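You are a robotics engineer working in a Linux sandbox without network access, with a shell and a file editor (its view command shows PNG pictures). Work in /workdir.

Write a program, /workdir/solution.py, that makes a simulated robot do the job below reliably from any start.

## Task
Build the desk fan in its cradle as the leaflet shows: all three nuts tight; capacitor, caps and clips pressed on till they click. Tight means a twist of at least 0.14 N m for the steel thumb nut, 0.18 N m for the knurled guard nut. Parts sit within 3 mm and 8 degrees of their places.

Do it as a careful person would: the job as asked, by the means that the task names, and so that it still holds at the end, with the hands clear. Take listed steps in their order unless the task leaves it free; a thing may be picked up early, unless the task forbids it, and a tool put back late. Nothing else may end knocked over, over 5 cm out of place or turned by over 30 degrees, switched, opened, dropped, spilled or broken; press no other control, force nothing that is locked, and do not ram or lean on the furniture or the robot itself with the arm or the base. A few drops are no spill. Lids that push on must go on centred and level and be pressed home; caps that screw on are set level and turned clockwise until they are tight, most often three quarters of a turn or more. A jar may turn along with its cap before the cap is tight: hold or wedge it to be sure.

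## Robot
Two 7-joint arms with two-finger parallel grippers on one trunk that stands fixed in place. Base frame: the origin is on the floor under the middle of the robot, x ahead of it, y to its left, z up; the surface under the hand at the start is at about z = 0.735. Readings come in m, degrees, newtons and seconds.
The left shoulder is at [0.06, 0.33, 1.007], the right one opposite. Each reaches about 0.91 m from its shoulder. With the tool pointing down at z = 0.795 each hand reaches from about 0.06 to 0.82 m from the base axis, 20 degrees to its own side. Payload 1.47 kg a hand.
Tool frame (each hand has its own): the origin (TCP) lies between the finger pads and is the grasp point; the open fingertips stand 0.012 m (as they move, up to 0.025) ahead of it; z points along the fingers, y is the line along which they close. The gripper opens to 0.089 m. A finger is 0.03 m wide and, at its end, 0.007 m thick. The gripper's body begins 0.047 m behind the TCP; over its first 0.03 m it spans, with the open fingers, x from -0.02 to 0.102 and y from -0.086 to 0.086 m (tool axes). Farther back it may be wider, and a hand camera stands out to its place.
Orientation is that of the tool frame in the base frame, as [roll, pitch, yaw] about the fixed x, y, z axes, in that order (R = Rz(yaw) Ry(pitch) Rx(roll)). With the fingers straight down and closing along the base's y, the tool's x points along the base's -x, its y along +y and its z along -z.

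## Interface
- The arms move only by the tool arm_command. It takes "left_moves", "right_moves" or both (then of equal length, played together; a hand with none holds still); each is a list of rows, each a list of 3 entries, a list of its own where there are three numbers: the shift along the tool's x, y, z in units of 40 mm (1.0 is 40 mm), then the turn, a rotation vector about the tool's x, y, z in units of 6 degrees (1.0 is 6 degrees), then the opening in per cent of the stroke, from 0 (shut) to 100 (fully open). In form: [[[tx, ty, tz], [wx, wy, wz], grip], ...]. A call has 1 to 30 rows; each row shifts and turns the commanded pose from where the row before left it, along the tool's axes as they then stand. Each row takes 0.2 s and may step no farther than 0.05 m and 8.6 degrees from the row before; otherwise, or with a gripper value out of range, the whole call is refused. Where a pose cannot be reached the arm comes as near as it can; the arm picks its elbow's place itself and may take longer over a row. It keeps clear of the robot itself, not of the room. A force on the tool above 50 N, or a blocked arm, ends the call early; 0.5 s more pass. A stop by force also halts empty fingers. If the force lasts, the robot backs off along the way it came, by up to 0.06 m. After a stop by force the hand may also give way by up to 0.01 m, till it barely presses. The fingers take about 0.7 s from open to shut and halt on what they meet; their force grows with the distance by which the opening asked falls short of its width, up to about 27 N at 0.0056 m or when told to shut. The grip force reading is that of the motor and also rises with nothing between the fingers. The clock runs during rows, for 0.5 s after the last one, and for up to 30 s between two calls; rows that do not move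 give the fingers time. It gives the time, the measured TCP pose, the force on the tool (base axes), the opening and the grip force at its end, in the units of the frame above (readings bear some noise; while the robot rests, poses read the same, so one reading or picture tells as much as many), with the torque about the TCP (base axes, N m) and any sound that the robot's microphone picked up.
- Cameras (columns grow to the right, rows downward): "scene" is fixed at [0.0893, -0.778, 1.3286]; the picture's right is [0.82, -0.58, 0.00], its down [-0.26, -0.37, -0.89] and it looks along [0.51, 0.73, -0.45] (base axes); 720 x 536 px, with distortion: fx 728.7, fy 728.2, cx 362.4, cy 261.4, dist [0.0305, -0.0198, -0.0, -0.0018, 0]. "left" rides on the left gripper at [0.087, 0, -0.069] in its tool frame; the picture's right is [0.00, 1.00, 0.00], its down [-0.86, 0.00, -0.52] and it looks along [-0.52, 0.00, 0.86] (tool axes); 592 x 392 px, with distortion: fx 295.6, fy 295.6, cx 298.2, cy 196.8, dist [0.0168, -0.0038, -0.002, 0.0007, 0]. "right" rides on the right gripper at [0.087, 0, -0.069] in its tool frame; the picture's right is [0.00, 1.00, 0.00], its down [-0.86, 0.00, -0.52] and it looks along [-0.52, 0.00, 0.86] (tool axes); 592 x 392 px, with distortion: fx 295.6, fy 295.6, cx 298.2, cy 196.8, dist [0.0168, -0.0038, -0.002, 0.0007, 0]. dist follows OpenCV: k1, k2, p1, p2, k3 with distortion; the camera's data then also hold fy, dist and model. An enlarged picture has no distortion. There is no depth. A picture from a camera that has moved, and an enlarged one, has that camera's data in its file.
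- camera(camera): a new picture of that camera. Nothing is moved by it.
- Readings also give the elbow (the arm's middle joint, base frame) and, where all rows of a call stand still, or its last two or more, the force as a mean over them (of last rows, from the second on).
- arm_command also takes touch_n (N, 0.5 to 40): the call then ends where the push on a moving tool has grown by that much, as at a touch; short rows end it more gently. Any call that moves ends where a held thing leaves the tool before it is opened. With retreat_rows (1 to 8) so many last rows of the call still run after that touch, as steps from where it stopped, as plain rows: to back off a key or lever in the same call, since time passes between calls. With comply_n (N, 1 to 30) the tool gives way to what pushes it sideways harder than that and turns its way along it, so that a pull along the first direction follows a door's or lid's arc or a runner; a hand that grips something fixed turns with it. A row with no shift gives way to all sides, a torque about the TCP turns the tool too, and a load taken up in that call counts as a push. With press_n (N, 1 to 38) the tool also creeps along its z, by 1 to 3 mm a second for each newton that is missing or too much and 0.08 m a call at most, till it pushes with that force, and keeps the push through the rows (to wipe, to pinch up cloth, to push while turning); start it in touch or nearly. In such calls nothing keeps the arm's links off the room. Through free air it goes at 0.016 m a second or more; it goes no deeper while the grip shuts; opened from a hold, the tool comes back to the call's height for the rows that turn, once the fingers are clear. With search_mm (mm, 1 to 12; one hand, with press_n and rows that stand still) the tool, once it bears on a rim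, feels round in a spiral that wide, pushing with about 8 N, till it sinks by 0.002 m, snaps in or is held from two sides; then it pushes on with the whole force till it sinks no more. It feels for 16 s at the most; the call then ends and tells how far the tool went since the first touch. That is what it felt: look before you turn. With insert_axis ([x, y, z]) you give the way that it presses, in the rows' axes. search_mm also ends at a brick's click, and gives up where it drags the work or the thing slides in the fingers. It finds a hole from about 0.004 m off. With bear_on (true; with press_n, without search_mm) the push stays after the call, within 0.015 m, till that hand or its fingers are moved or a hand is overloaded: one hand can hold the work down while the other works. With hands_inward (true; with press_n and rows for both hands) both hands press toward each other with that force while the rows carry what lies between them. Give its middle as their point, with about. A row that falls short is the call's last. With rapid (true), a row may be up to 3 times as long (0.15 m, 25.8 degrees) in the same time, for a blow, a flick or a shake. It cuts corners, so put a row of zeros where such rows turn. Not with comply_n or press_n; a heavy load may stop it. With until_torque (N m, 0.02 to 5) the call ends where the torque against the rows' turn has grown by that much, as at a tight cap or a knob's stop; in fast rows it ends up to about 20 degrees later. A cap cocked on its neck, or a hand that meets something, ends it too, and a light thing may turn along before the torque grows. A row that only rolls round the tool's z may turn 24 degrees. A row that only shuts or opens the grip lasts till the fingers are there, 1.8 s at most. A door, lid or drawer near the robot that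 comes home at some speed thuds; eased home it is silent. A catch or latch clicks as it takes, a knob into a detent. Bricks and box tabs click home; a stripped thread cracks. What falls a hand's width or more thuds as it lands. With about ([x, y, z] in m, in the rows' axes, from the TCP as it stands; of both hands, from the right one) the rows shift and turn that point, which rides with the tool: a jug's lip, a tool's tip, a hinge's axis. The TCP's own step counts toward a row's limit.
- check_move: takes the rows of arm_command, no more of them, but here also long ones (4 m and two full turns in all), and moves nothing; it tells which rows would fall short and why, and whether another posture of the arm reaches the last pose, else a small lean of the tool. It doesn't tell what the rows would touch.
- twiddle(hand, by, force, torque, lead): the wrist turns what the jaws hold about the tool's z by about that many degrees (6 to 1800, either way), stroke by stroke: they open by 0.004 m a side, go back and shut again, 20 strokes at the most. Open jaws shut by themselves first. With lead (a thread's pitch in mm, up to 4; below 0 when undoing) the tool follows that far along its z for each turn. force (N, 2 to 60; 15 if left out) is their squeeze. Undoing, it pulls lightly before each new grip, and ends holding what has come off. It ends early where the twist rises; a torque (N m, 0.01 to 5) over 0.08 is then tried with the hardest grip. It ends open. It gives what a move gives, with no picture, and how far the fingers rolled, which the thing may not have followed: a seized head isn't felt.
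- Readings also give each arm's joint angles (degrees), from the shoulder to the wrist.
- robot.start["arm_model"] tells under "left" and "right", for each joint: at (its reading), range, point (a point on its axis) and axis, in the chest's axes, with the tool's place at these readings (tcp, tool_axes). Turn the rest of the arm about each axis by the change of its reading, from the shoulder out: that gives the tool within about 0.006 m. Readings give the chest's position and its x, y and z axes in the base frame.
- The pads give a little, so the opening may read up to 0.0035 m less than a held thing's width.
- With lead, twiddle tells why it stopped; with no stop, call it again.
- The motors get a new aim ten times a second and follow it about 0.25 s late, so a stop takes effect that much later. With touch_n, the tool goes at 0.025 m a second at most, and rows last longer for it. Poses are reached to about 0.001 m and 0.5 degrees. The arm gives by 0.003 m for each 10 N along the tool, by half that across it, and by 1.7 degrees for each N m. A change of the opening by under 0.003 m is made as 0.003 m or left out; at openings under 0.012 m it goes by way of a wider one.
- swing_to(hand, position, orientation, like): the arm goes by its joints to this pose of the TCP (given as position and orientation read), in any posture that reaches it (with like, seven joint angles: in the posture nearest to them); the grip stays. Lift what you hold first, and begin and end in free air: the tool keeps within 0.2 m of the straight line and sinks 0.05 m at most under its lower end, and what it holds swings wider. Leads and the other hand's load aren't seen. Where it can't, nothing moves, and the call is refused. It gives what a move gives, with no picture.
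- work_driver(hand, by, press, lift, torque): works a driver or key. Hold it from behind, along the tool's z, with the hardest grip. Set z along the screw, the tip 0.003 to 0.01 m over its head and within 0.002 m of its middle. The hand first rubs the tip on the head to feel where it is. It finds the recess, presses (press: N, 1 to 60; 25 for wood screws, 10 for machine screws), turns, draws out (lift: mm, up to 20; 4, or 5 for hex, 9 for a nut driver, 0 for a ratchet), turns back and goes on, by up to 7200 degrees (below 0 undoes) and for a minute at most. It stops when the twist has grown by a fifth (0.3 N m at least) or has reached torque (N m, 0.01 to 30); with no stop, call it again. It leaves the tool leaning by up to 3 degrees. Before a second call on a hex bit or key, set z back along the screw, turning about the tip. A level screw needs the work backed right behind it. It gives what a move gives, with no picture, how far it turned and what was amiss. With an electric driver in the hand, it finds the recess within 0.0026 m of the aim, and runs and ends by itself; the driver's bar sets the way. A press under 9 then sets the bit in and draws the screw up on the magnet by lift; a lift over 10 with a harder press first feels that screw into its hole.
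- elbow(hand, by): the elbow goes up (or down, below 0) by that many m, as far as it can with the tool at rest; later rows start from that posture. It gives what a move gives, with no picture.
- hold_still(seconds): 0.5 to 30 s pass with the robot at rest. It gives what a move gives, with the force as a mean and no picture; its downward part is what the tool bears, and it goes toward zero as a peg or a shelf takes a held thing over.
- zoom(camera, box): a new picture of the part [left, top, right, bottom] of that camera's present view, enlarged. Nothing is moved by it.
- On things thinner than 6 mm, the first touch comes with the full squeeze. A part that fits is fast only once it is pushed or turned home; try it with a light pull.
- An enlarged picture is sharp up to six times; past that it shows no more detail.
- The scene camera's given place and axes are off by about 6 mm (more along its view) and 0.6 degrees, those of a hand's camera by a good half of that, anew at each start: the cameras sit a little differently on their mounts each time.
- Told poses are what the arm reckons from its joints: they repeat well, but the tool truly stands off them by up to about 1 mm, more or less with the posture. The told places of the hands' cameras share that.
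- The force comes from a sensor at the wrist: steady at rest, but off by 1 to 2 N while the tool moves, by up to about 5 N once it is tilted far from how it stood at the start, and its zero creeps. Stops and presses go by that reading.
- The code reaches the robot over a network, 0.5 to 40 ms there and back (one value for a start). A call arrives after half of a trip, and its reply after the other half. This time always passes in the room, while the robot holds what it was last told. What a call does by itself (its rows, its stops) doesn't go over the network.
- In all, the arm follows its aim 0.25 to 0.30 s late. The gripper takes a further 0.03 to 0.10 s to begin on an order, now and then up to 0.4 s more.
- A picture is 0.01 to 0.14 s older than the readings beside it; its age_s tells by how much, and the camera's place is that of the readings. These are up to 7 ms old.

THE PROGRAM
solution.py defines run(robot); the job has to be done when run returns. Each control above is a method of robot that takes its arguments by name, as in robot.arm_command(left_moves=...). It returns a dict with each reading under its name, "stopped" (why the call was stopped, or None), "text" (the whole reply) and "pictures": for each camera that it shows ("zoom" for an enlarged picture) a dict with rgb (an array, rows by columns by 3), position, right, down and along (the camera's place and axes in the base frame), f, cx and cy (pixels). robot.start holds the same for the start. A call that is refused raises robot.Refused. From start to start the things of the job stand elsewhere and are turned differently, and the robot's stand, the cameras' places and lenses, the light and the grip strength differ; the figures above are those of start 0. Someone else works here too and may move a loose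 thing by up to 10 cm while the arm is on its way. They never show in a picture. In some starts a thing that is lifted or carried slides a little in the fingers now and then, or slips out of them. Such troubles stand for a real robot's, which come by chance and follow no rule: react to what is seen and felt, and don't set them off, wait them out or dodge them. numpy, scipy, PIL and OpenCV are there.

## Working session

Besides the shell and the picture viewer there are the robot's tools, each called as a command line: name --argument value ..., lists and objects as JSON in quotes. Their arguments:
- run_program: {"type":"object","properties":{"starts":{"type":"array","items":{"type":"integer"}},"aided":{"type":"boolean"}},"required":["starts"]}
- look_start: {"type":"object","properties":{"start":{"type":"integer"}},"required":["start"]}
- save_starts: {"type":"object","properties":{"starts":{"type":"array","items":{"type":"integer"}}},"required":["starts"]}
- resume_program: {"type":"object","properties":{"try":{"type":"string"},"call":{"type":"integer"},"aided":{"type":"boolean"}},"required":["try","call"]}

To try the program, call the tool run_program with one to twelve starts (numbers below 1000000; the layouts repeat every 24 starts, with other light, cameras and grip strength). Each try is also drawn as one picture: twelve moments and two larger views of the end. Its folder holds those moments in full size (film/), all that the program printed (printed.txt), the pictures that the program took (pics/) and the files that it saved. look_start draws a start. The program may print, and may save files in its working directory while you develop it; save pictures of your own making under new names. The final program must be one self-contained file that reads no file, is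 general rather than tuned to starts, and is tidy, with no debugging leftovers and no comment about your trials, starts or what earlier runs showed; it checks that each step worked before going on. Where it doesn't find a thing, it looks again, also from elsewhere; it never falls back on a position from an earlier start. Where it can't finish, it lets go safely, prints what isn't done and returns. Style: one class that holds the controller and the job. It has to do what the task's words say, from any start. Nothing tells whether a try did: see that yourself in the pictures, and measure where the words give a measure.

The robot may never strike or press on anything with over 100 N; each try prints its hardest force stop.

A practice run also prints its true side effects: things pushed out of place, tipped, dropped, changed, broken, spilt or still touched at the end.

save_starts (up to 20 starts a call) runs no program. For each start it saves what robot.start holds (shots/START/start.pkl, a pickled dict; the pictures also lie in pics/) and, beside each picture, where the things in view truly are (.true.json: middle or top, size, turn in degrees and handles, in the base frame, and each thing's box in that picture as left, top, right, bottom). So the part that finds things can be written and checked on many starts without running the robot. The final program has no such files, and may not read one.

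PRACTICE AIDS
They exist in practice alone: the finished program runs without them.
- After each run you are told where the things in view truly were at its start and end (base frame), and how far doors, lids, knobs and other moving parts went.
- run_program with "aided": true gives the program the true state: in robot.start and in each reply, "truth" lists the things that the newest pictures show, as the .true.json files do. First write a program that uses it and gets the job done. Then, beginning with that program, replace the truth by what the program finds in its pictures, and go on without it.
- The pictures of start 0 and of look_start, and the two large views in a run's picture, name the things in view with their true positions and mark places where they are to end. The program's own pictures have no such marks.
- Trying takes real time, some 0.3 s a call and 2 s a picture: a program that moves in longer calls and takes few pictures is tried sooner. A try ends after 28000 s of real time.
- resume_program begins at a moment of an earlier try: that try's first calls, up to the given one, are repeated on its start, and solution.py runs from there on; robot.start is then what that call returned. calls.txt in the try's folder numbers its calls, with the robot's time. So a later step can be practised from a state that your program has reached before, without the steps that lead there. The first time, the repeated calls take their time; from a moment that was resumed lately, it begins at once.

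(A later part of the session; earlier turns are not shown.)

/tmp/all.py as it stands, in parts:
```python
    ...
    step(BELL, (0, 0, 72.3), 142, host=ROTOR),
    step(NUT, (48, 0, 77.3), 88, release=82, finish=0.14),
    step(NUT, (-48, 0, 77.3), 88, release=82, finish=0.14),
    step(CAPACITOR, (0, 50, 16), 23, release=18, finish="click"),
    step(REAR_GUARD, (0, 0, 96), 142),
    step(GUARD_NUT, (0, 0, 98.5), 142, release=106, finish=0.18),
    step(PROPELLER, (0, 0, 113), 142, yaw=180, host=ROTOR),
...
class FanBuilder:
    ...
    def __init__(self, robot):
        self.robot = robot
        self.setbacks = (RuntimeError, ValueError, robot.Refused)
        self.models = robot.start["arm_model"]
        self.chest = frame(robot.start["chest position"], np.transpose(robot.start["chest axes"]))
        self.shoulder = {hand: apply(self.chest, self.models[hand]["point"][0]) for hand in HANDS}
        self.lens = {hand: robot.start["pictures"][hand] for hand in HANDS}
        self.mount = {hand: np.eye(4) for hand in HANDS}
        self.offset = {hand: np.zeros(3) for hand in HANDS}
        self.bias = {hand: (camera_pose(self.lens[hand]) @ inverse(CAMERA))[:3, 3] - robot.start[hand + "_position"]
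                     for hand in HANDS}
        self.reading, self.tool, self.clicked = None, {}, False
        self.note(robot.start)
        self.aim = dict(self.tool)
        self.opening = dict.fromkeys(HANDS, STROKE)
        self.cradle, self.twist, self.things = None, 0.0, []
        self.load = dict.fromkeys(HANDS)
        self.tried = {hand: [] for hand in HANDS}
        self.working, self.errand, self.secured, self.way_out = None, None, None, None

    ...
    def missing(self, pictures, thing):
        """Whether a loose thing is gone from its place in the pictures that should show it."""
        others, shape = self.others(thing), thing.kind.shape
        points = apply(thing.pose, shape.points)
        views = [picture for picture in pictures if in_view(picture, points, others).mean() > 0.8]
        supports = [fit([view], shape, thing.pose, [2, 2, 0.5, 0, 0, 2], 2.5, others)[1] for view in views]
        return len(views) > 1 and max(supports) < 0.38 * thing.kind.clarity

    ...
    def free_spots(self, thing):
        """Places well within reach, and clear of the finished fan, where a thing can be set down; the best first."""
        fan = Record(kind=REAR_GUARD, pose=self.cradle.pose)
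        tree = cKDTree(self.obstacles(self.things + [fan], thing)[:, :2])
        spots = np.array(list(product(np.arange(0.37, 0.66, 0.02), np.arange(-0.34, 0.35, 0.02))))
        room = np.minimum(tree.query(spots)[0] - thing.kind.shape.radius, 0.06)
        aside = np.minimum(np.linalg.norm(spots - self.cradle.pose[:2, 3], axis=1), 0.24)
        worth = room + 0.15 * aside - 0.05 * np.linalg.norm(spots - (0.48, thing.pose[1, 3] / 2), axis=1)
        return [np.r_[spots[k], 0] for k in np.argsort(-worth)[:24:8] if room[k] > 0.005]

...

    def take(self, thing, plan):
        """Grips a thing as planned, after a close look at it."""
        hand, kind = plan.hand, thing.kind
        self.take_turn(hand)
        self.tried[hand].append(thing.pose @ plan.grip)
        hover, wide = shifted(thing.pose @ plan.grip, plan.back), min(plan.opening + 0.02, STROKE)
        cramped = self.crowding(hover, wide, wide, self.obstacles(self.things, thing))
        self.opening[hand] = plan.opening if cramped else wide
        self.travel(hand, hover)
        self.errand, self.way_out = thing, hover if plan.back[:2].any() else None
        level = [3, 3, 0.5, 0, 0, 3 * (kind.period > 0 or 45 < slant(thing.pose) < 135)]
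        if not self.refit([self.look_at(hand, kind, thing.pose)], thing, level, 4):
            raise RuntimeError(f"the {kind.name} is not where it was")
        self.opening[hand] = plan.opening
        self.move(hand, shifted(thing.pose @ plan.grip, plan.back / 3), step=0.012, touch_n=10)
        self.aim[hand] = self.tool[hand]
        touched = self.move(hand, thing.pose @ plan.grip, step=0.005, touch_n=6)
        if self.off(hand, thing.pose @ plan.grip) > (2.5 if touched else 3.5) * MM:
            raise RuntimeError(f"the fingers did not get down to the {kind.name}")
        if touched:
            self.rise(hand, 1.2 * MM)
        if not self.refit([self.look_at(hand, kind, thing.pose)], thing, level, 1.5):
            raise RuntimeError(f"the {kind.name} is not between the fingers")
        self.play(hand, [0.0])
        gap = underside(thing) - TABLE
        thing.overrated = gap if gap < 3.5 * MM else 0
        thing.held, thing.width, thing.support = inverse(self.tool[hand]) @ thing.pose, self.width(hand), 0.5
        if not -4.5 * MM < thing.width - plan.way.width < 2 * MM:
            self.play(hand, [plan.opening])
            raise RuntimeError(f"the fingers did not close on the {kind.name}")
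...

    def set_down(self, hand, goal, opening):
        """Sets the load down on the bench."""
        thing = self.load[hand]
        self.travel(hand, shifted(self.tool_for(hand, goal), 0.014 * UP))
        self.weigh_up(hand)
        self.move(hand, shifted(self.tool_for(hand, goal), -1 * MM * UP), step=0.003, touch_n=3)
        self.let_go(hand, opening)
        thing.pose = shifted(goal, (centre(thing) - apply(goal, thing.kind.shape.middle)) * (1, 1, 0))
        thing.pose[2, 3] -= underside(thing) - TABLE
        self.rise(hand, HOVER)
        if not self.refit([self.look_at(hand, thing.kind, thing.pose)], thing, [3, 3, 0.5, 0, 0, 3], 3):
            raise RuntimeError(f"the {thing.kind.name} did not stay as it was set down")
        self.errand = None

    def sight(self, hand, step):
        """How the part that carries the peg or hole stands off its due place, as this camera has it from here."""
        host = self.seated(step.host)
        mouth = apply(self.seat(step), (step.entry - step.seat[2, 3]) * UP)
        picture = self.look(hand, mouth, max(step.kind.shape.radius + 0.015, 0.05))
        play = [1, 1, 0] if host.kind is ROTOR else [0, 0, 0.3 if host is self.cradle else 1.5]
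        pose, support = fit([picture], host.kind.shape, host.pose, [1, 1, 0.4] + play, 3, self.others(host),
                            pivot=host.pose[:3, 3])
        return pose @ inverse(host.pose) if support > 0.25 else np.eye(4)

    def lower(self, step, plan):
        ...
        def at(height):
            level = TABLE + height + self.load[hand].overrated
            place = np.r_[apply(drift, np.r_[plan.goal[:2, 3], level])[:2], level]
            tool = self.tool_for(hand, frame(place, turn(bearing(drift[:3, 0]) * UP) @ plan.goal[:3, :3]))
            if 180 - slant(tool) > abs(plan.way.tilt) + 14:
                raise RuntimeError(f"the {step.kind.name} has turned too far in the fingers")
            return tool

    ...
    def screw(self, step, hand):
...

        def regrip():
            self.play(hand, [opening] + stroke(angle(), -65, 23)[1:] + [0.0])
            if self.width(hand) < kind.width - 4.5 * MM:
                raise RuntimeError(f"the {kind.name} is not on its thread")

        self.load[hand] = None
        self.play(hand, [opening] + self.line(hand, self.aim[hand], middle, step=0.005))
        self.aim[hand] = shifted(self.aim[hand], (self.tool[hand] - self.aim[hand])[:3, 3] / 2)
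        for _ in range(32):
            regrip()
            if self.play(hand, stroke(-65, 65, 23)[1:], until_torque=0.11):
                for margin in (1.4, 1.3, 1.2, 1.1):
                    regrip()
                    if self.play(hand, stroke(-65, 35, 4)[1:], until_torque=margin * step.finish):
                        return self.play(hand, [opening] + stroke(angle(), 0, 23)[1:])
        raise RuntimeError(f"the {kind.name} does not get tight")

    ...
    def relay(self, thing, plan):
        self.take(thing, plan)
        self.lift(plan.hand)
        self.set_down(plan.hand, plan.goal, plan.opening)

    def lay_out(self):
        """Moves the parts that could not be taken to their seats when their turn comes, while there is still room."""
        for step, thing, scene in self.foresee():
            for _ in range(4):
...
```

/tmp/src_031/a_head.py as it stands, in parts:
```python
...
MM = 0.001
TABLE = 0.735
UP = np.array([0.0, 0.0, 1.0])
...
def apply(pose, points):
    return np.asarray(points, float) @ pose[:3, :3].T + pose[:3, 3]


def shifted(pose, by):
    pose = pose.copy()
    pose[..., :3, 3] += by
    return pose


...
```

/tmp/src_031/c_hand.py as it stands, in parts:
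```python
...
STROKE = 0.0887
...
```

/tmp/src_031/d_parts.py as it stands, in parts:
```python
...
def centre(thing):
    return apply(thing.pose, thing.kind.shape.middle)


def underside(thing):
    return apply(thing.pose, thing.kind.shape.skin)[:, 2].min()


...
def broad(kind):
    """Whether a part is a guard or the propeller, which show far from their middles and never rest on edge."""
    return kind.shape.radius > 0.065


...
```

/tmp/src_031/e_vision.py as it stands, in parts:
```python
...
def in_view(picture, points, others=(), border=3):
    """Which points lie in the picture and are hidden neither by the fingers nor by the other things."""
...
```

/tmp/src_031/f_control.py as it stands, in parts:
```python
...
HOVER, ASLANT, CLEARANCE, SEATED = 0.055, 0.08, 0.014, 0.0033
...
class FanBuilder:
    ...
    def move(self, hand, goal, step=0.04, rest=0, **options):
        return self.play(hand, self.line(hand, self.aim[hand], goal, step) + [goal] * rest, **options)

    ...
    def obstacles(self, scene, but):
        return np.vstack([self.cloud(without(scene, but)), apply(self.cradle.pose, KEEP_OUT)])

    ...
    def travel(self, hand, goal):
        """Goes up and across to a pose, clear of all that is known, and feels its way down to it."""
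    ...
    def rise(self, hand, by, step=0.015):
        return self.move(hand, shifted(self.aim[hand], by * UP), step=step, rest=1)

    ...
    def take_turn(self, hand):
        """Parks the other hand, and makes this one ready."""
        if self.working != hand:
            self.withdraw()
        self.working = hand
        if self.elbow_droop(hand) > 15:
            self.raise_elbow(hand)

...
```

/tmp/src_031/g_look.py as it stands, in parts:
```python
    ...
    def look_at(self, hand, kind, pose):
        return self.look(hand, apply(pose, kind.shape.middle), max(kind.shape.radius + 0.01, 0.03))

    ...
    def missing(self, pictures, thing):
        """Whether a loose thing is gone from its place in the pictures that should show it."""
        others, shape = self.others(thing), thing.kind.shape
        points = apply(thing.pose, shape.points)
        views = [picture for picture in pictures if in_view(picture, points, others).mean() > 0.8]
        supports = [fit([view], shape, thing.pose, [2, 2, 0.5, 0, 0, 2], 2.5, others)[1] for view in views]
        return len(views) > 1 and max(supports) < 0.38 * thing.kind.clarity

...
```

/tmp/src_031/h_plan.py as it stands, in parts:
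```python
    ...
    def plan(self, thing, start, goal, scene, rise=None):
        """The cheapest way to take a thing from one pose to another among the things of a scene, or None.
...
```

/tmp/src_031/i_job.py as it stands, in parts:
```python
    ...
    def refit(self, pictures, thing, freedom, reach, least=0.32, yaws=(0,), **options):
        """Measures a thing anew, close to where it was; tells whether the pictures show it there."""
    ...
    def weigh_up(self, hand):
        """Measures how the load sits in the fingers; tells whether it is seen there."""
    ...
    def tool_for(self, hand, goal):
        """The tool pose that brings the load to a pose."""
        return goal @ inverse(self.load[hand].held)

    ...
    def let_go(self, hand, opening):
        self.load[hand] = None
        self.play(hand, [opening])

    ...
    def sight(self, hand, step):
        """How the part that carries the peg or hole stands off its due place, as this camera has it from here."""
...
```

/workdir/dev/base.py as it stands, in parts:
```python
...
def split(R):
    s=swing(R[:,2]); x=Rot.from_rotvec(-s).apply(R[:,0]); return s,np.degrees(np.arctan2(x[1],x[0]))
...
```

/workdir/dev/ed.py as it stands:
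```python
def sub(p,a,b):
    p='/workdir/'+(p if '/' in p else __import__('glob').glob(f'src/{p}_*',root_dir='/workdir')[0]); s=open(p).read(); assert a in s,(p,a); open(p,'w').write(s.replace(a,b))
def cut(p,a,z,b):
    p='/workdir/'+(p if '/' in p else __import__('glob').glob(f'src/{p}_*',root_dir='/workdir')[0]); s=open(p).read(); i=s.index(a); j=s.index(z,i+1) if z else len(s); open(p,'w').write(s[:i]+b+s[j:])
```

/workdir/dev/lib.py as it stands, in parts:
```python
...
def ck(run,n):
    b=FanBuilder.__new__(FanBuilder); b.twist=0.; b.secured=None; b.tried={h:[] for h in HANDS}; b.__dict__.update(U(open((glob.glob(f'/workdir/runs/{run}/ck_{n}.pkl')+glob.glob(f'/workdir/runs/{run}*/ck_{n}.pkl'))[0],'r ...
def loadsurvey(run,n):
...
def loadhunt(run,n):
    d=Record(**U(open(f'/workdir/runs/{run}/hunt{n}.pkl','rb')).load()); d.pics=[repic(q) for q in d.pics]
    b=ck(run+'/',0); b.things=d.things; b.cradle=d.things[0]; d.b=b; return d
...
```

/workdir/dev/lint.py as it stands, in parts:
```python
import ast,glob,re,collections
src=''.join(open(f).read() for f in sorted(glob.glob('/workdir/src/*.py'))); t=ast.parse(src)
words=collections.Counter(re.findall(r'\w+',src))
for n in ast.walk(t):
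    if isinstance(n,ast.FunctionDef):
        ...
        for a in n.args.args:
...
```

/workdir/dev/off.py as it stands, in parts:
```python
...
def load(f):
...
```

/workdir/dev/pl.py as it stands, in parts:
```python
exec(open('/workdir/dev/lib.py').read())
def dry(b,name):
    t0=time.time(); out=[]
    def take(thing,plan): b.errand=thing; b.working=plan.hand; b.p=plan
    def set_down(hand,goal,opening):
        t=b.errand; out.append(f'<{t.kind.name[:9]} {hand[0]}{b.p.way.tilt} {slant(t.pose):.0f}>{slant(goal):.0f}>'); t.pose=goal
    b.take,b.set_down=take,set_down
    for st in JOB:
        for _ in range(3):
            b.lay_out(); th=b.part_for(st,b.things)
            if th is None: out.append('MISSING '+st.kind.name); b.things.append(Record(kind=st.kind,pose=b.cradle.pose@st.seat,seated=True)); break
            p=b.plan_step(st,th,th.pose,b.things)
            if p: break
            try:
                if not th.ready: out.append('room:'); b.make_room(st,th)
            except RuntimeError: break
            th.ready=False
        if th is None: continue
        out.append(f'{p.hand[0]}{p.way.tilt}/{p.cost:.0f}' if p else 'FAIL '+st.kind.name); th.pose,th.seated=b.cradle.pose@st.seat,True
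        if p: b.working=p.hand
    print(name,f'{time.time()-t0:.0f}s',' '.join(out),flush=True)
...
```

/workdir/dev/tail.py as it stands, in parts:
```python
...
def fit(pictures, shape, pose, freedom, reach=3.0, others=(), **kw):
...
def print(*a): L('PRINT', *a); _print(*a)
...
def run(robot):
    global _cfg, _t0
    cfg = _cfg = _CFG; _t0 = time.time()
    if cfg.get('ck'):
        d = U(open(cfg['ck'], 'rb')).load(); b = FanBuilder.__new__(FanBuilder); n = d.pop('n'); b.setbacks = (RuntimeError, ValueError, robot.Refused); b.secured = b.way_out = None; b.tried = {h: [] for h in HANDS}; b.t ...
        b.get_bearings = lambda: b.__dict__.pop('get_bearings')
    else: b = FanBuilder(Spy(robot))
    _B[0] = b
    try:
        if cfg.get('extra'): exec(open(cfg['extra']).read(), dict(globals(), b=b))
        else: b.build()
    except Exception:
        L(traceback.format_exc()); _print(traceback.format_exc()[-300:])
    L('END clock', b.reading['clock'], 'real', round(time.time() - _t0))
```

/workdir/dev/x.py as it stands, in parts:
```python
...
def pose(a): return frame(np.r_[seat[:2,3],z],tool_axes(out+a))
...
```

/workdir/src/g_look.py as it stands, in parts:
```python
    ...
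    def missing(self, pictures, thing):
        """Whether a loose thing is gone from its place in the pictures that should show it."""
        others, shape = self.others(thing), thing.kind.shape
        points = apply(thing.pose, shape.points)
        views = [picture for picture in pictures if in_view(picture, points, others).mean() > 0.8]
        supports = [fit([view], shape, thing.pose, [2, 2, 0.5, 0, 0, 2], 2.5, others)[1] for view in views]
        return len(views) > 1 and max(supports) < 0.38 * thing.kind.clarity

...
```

```bash
cd /workdir && python3 - <<'E'
exec(open('dev/ed.py').read())
cut('i','''    def take(self, thing, plan):''','''        cramped =''','''    def take(self, thing, plan):
        """Grips a thing as planned, after close looks at it; a second try at one place does without a clear view."""
        hand, kind, grip = plan.hand, thing.kind, thing.pose @ plan.grip
        self.take_turn(hand)
        again = any(np.linalg.norm((grip - tried)[:3, 3]) < 0.04 for tried in self.tried[hand])
        self.tried[hand].append(grip)
        hover, wide = shifted(grip, plan.back), min(plan.opening + 0.02, STROKE)
''')
sub('i','thing, level, 4):','thing, level, 4) and not again:')
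sub('i','thing, level, 1.5):','thing, level, 1.5) and not again:')
cut('i','''    def set_down(self, hand, goal, opening):''','''    def sight(''','''    def set_down(self, hand, goal, opening):
        """Sets the load down on the bench; a place where that fails is not used again."""
        thing, middle = self.load[hand], apply(goal, self.load[hand].kind.shape.middle)
        self.barred.append(middle)
        self.travel(hand, shifted(self.tool_for(hand, goal), 0.014 * UP))
        self.weigh_up(hand)
        self.move(hand, shifted(self.tool_for(hand, goal), -1 * MM * UP), step=0.003, touch_n=3)
        self.let_go(hand, opening)
        self.barred.pop()
        thing.pose = shifted(goal, (centre(thing) - middle) * (1, 1, 0))
        thing.pose[2, 3] -= underside(thing) - TABLE
        self.rise(hand, HOVER)

''')
sub('i','''        self.set_down(plan.hand, plan.goal, plan.opening)
''','''        self.set_down(plan.hand, plan.goal, plan.opening)
        if not self.refit([self.look_at(plan.hand, thing.kind, thing.pose)], thing, [3, 3, 0.5, 0, 0, 3], 3):
            raise RuntimeError(f"the {thing.kind.name} did not stay as it was set down")
        self.errand = None
''')
sub('f','self.cradle, self.twist, self.things = None, 0.0, []','self.cradle, self.twist, self.things, self.barred = None, 0.0, [], []')
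sub('h','tree = cKDTree(self.obstacles(self.things + [fan], thing)[:, :2])','tree = cKDTree(np.vstack([self.obstacles(self.things + [fan], thing), *self.barred])[:, :2])')
sub('i','abs(plan.way.tilt) + 14','abs(plan.way.tilt) + 22')
sub('i','''        self.aim[hand] = shifted(self.aim[hand], (self.tool[hand] - self.aim[hand])[:3, 3] / 2)
''','''        self.aim[hand] = shifted(self.aim[hand], (self.tool[hand] - self.aim[hand])[:3, 3] / 2)
        self.move(hand, middle, step=0.005)
''')
sub('d','release=82, finish=0.14','release=81, finish=0.14')
sub('d','release=106, finish=0.18','release=105, finish=0.18')
sub('d','23, release=18, finish="click"','23, release=16.7, finish="click"')
sub('g','''        points = apply(thing.pose, shape.points)
        views = [picture for picture in pictures if in_view(picture, points, others).mean() > 0.8]
''','''        points, share = apply(thing.pose, shape.points), 0.25 if broad(thing.kind) else 0.8
        views = [picture for picture in pictures if in_view(picture, points, others).mean() > share]
''')
sub('dev/lib.py','b.twist=0.; b.secured=None;','b.twist=0.; b.barred=[]; b.way_out=None; b.secured=None;')
sub('dev/tail.py','b.twist = 0.0; b.__dict__','b.twist = 0.0; b.barred = []; b.__dict__')
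sub('dev/pl.py',"    b.take,b.set_down=take,set_down\n","    b.take,b.set_down=take,set_down; b.refit=lambda *a:True; b.look_at=lambda *a:None\n")
E
cat > /tmp/tm.py <<'E'
exec(open('/workdir/dev/lib.py').read())
import os
for f in sorted(glob.glob('/workdir/runs/03*/hunt*.pkl')+glob.glob('/workdir/runs/02[6-9]*/hunt*.pkl'))[int(sys.argv[1])::2]:
    run,n=f.split('/')[3],int(f.split('hunt')[1][:-4])
    if run in('030_start47','029_start58') or n>9: continue
    try: d=loadhunt(run,n)
    except Exception as e: continue
    if d.get('lost') is None if hasattr(d,'get') else getattr(d,'lost',None) is None: continue
    p=d.pics[0]
    if len(d.pics)>5 or p.focal>1500: continue
    for t in d.things:
        if broad(t.kind) and not t.seated:
            others=d.b.others(t); pts=apply(t.pose,t.kind.shape.points)
            V=[(in_view(p,pts,others).mean(),p) for p in d.pics]; V=[v for v in V if v[0]>.1]
            if V: print(run,n,t.kind.name,' '.join(f'{s:.2f}:{fit([p],t.kind.shape,t.pose,[2,2,.5,0,0,2],2.5,others)[1]:.2f}' for s,p in V),d.b.missing(d.pics,t),flush=True)
E
export OMP_NUM_THREADS=1; python3 /tmp/tm.py 0 > /tmp/p1.txt 2>&1 & python3 /tmp/tm.py 1 > /tmp/p2.txt 2>&1; wait; sort /tmp/p1.txt /tmp/p2.txt
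```

```text
026_start38 1 front guard 0.22:0.36 False
026_start38 1 propeller 0.48:0.56 0.95:0.59 0.12:0.59 False
026_start38 1 rear guard 0.11:0.56 False
026_start39 1 front guard 0.16:0.64 0.39:0.59 0.38:0.59 0.62:0.52 False
026_start39 1 propeller 0.22:0.49 False
026_start39 1 rear guard 0.44:0.51 0.11:0.50 False
026_start42 1 front guard 0.54:0.51 False
026_start42 1 rear guard 0.37:0.55 0.29:0.57 0.17:0.70 0.25:0.55 0.14:0.53 False
027_start28 1 front guard 0.24:0.50 0.37:0.36 False
027_start28 1 propeller 0.84:0.59 1.00:0.64 0.92:0.63 0.10:0.54 False
027_start31 1 propeller 0.85:0.57 False
027_start31 1 rear guard 0.40:0.62 0.68:0.55 0.12:0.71 0.21:0.68 False
027_start43 1 propeller 1.00:0.57 0.15:0.51 0.93:0.59 0.89:0.58 0.92:0.60 False
027_start43 1 rear guard 0.57:0.58 0.17:0.61 0.30:0.54 False
027_start43 3 front guard 0.65:0.49 0.78:0.45 False
027_start43 3 propeller 0.23:0.60 1.00:0.60 0.91:0.59 False
027_start43 3 rear guard 0.49:0.61 0.57:0.60 1.00:0.54 False
027_start44 1 front guard 0.26:0.52 0.37:0.51 False
027_start44 1 propeller 0.88:0.62 0.20:0.64 False
027_start44 1 rear guard 0.28:0.55 0.10:0.60 False
027_start44 3 front guard 0.85:0.56 0.38:0.60 0.34:0.62 0.61:0.59 False
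027_start44 4 front guard 0.24:0.53 0.26:0.48 False
027_start45 1 front guard 0.56:0.49 0.49:0.58 0.72:0.54 0.26:0.64 0.73:0.52 False
027_start46 1 front guard 0.63:0.54 0.74:0.50 0.35:0.60 0.14:0.68 False
027_start46 1 propeller 0.77:0.52 0.90:0.56 False
027_start46 1 rear guard 0.27:0.57 0.56:0.52 False
027_start46 3 front guard 0.77:0.31 0.54:0.41 0.37:0.50 False
027_start46 5 front guard 0.11:0.65 False
027_start54 1 front guard 0.15:0.50 False
027_start54 1 rear guard 0.32:0.56 False
027_start54 3 front guard 0.42:0.48 0.11:0.66 0.32:0.48 0.35:0.60 0.12:0.32 False
027_start54 3 rear guard 0.26:0.50 False
028_start48 1 propeller 0.83:0.55 0.75:0.55 False
028_start49 1 front guard 0.46:0.58 1.00:0.52 0.36:0.64 False
028_start49 1 propeller 0.22:0.58 0.36:0.58 0.30:0.65 0.69:0.62 False
028_start49 1 rear guard 0.59:0.61 0.30:0.64 0.97:0.57 False
028_start49 3 front guard 0.70:0.29 0.44:0.38 True
028_start56 1 front guard 0.24:0.28 False
028_start56 1 propeller 1.00:0.58 1.00:0.62 0.94:0.62 0.20:0.54 0.20:0.55 False
028_start58 1 propeller 0.33:0.54 False
030_start51 1 front guard 0.51:0.56 0.32:0.53 0.44:0.50 False
030_start53 1 front guard 0.60:0.44 0.34:0.48 0.28:0.57 0.61:0.36 1.00:0.39 False
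030_start53 2 front guard 0.37:0.42 0.33:0.49 0.22:0.58 0.31:0.42 False
030_start60 2 propeller 0.15:0.57 0.83:0.18 False
030_start64 1 front guard 0.11:0.41 False
030_start64 1 propeller 0.24:0.65 0.12:0.70 0.20:0.54 False
030_start64 1 rear guard 0.48:0.64 0.41:0.59 0.55:0.65 0.34:0.59 0.80:0.56 False
030_start64 2 rear guard 0.16:0.49 0.16:0.51 False
030_start64 3 propeller 0.59:0.59 0.47:0.57 False
031_start50 1 rear guard 0.43:0.11 0.49:0.12 0.61:0.14 True
031_start50 3 rear guard 0.44:0.10 0.49:0.12 0.61:0.15 True
031_start50 5 rear guard 0.43:0.10 0.49:0.12 0.61:0.14 True
031_start50 7 rear guard 0.44:0.11 0.49:0.12 0.61:0.14 True
031_start50 9 rear guard 0.44:0.11 0.50:0.12 0.61:0.16 True
031_start57 1 front guard 0.42:0.51 0.48:0.40 0.83:0.30 False
031_start57 1 propeller 0.94:0.58 0.79:0.50 0.90:0.57 False
031_start61 1 propeller 0.10:0.53 0.37:0.51 1.00:0.56 0.82:0.54 False
031_start61 1 rear guard 0.22:0.46 0.12:0.47 False
031_start63 1 propeller 0.68:0.49 0.19:0.56 0.87:0.51 1.00:0.52 0.93:0.53 False
031_start63 1 rear guard 0.28:0.54 0.18:0.57 0.40:0.51 False
031_start63 3 front guard 0.24:0.35 0.29:0.44 False
031_start63 3 propeller 0.41:0.54 0.11:0.53 False
031_start65 1 front guard 0.44:0.56 0.29:0.61 0.68:0.55 0.83:0.50 False
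031_start65 1 propeller 0.21:0.56 0.70:0.54 False
031_start65 3 front guard 0.49:0.50 0.42:0.48 1.00:0.39 False
031_start65 3 propeller 0.32:0.53 0.21:0.46 False
031_start65 5 front guard 0.56:0.57 0.60:0.61 0.79:0.55 False
031_start65 5 propeller 1.00:0.62 0.90:0.66 0.75:0.64 False
031_start65 7 front guard 0.58:0.52 1.00:0.39 0.43:0.61 False
031_start65 7 propeller 0.28:0.65 1.00:0.32 0.91:0.59 False
031_start65 8 front guard 0.54:0.57 0.53:0.61 0.75:0.56 False
031_start65 8 propeller 1.00:0.63 0.89:0.66 0.73:0.65 False
031_start66 1 propeller 0.75:0.55 0.78:0.60 0.79:0.54 1.00:0.58 1.00:0.52 False
031_start66 1 rear guard 0.21:0.53 0.25:0.48 False
031_start66 3 front guard 0.81:0.42 0.60:0.48 1.00:0.38 False
031_start66 4 front guard 0.52:0.48 0.12:0.44 False
031_start67 1 front guard 0.28:0.47 False
031_start67 1 propeller 0.19:0.59 0.63:0.61 False
031_start67 1 rear guard 0.22:0.52 False
031_start67 3 front guard 0.10:0.59 False
031_start67 3 propeller 0.46:0.60 0.55:0.59 0.92:0.62 0.26:0.62 False
031_start67 3 rear guard 0.52:0.59 0.33:0.62 False
031_start67 5 front guard 0.69:0.46 0.33:0.59 1.00:0.40 False
031_start67 6 front guard 0.48:0.51 False
031_start67 7 front guard 0.90:0.21 0.38:0.30 True
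031_start67 9 front guard 1.00:0.27 0.62:0.42 False
```

```bash
cd /workdir && python3 - <<'E'
exec(open('dev/ed.py').read())
sub('g','''        points, share = apply(thing.pose, shape.points), 0.25 if broad(thing.kind) else 0.8
''','''        share, least = (0.25, 0.25) if broad(thing.kind) else (0.8, 0.38)
        points = apply(thing.pose, shape.points)
''')
sub('g','max(supports) < 0.38 * thing.kind.clarity','max(supports) < least * thing.kind.clarity')
E
python3 dev/lint.py; export OMP_NUM_THREADS=1; (python3 dev/pl.py 031_start50 031_start57 031_start61 031_start62 030_start55 027_start43 > /tmp/p1.txt 2>&1 &  python3 dev/pl.py 031_start63 031_start65 031_start66 031_start67 026_start39 030_start64 > /tmp/p2.txt 2>&1; wait); cat /tmp/p1.txt /tmp/p2.txt | cut -c1-330; dev/ex 031_start67 031_start61 031_start66 | cut -c1-150
```

```text
unused def run
unused def __init__
1892 lines
031_start50 25s <capacitor l-60 90>0> <spinner c l-12 0>0> r0/6 l0/6 l0/1 l0/1 r-12/4 l0/3 r0/3 r0/3 r-12/3 r0/1 l12/3 l0/2 l0/1 l0/2 l0/2 r0/4 l0/4 r-12/4 l12/5
031_start57 29s <capacitor l36 90>0> <guard cli l0 0>0> <badge cap r0 0>0> l0/5 l0/4 r0/1 r-12/3 r-12/4 l12/6 l0/3 r0/2 r0/2 r12/10 r12/3 l0/2 l0/1 l0/2 l0/1 r0/2 l-12/6 l0/4 r0/2
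031_start61 69s <capacitor l48 90>90> <capacitor l-48 90>0> <guard cli r-12 0>0> r0/6 r0/5 r0/1 r0/0 l-12/4 l0/3 r0/4 r0/1 r0/1 r0/1 r12/3 l0/2 l0/2 l0/3 l24/7 r0/2 r0/4 r0/4 r12/4
031_start62 20s <capacitor l-48 90>0> <spinner c l0 0>0> l0/5 l0/4 r0/1 l0/1 l0/4 l-24/6 r0/3 r0/1 r0/1 r0/1 l12/3 l0/2 l-12/5 l0/2 l0/1 r0/2 l24/7 r-12/4 r12/4
030_start55 56s <capacitor l48 90>90> <capacitor l-48 90>0> <guard cli r0 0>0> <guard cli r0 0>0> r0/5 r-12/7 r0/1 r0/0 r-12/4 r-12/4 r0/3 r0/1 r0/1 r0/1 r12/3 l0/5 r0/2 r0/3 r0/2 r0/2 r0/4 r0/4 r0/1
027_start43 86s <oil wick  r0 0>0> <thrust co r0 0>0> <spacer sl r0 0>0> <spacer sl r0 0>0> <thumb nut l0 0>0> <thumb nut r0 0>0> <capacitor l60 90>90> <capacitor l36 90>0> <guard nut r0 0>0> <guard cli l0 0>0> <badge cap l-12 0>0> l0/5 r0/4 r0/1 r0/0 r-12/3 r0/3 r0/3 r0/1 l0/2 r0/2 l12/4 l0/2 r0/2 l0/3 l0/2 r0/3 l0/4 l-24/6 l0/
031_start63 69s <capacitor r-72 90>90> <capacitor l-48 90>0> <spinner c l0 0>0> l0/5 l0/4 l0/1 l-24/3 l-12/3 l0/3 l0/3 r-12/4 l0/2 r0/2 r12/3 l0/2 l0/1 l0/2 l0/1 r-12/5 l-12/4 r-12/4 l-24/9
031_start65 31s <capacitor l-60 90>0> <badge cap r-12 0>0> l0/5 l0/4 r0/1 l0/1 l-12/3 r0/4 r0/3 r0/2 l0/2 r0/2 l12/3 l0/2 r12/4 l0/3 l0/1 r0/2 l24/8 l0/5 r0/2
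031_start66 24s <capacitor l-48 90>0> <guard nut r0 0>0> <badge cap l0 0>0> l0/5 r0/5 r0/1 l-12/3 l-12/4 l0/3 r0/3 r0/1 r0/1 r0/1 l12/3 l0/2 r0/2 l0/3 l-12/4 r0/2 l-24/7 r0/4 l0/2
031_start67 56s <capacitor r72 90>90> <capacitor r36 90>0> <guard cli l0 0>0> <badge cap r0 0>0> r0/5 r0/4 r0/1 r0/0 r-12/3 r0/3 r0/3 r0/1 r0/2 r0/1 r12/3 l0/2 r12/5 l0/3 l0/2 r0/3 l0/4 l-24/6 r0/2
026_start39 56s <capacitor r-72 90>90> <capacitor l-48 90>0> <spinner c l0 0>0> <badge cap l-12 0>0> l0/5 l0/5 l0/1 l-24/3 l-12/3 l0/3 l0/3 l0/4 l0/2 r0/2 r12/3 l0/2 l0/1 l0/2 l0/1 r-12/6 l-12/5 r-12/4 l0/2
030_start64 67s <capacitor l48 90>90> <capacitor l-48 90>0> <guard nut l-12 0>0> <guard cli l-12 0>0> <badge cap l0 0>0> l0/5 l0/4 r-12/3 r-12/2 l-12/4 l0/3 l0/3 l0/1 l0/1 l0/2 l12/3 l0/2 l0/2 l0/2 l0/1 r-12/5 l0/4 r0/4 l0/2
== 031_start67
 take stator [389.7 -83.5 752.9] (right, 0.7, 0, 0, 11.0
! stator has slipped out of the fingers.
 hunt2 stator 5 24s 0.55 [-26 197 19] s0
 RETRIEVE stator (([-26., 197., 19]), 0, 0.55) TRUE {}
 take capacitor [407.9 59.5 748.1] (right, 3.2, 12, 0, 10.0
! capacitor has slipped out of the fingers.
 hunt4 capacitor 5 16s 0.50 [108 142 9] s90
 RETRIEVE capacitor (([108., 142., 9]), 90, 0.5) TRUE {}
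 take propeller [351.6 196 744.5] (left, 3.1, 0, 0, 12.8
! propeller has slipped out of the fingers.
 hunt6 propeller 5 30s 0.53 [-0 1 123] s1; 0.15 [-18 20 25] s0
 RETRIEVE propeller (([-0., 1., 123]), 1, 0.53) TRUE {}
 take spinner cap [498.2 121 742.4] (left, 1.6, 0, 0, 3.0
! spinner cap has slipped out of the fingers.
 hunt8 spinner cap 5 5s 0.50 [129 -9 12] s90; 0.15 [0 1 147] s2
 RETRIEVE spinner cap (([129., -9., 12]), 90, 0.5) TRUE {}
 take spinner cap [386.7 81.1 742.7] (left, 1.6, 0, 0, 3.0
! spinner cap has slipped out of the fingers.
 hunt10 spinner cap 5 6s 0.53 [103 175 12] s90
 RETRIEVE spinner cap (([103., 175., 12]), 90, 0.53) TRUE {}
 take guard clip [529.9 198.6 742.9] (left, 3.9, 0, -8, 4.0
! guard clip is not between the fingers.
 hunt12 guard clip 5 3s 0.61 [308 54 8] s0
 RETRIEVE guard clip (([308., 54., 8]), 0, 0.61) TRUE {}
 insert 22s height 156.03
PRINT The fan is built.
== 031_start61
 SLID capacitor True 0.70 [-1.4 -0.1 6 0 5.7 0 ] 3s
! capacitor did not stay as it was set down.
 hunt2 capacitor 5 11s 0.50 [117 244 8] s90
 RETRIEVE capacitor (([117., 244., 8]), 90, 0.5) TRUE {}
 take guard clip [369.7 -140.8 743 ] (right, 3.8, 0, 8, 4.0
! guard clip is not between the fingers.
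 hunt4 guard clip 5 3s 0.60 [-129 301 9] s0
 RETRIEVE guard clip (([-129., 301., 9]), 0, 0.6) TRUE {}
 insert 18s height 156.11
PRINT The fan is built.
== 031_start66
 take capacitor [371.3 59.7 748 ] (left, 3.1, 12, 0, 10.0
! capacitor is not where it was.
 hunt2 capacitor 5 12s 0.50 [67 240 9] s90
 RETRIEVE capacitor (([67., 240., 9]), 90, 0.5) TRUE {}
 take propeller [417.8 197.2 744.6] (left, 2.7, 0, 0, 12.8
! propeller has slipped out of the fingers.
 hunt4 propeller 5 32s 0.46 [47 41 132] s15; 0.11 [-5 17 25] s0
 RETRIEVE propeller (([47., 41., 132]), 15, 0.46) TRUE {}
 insert 29s height 156.31
PRINT The fan is built.
```

```bash
cd /workdir && grep "take thumb" runs/031_start57/log.txt; dev/mk && tail -1 solution.py && cp -r src /tmp/src_032
```

```text
 take thumb nut [354.8 -86.4 740.9] ('right', 1.9, 0, 0, 2.0, 'open', 30, 'az', 45, 60)
  fit68 take thumb nut sup 0.49 col 1.00 d [-0.8 -0.5  0.1] [-0.  0. -0.] at [-129.3  235.9    0.1] slant 0.00
  fit69 take thumb nut sup 0.56 col 1.00 d [-0.1 -0.3  0.2] [-0. -0.  0.] at [-129.7  236.1    0.2] slant 0.00
 take thumb nut [ 567.5 -382.1  740.9] ('right', 9.5, 12, 8, 2.0, 'open', 30, 'az', 120, -30)
  fit74 take thumb nut sup 0.48 col 1.00 d [ 1.  -0.2  0.1] [-0. -0.  0.] at [-424.8   21.4    0.1] slant 0.00
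  fit75 take thumb nut sup 0.55 col 1.00 d [ 0.  -0.6  0.3] [-0. -0.  0.] at [-425.3   21.4    0.3] slant 0.00
_CFG = {}
```

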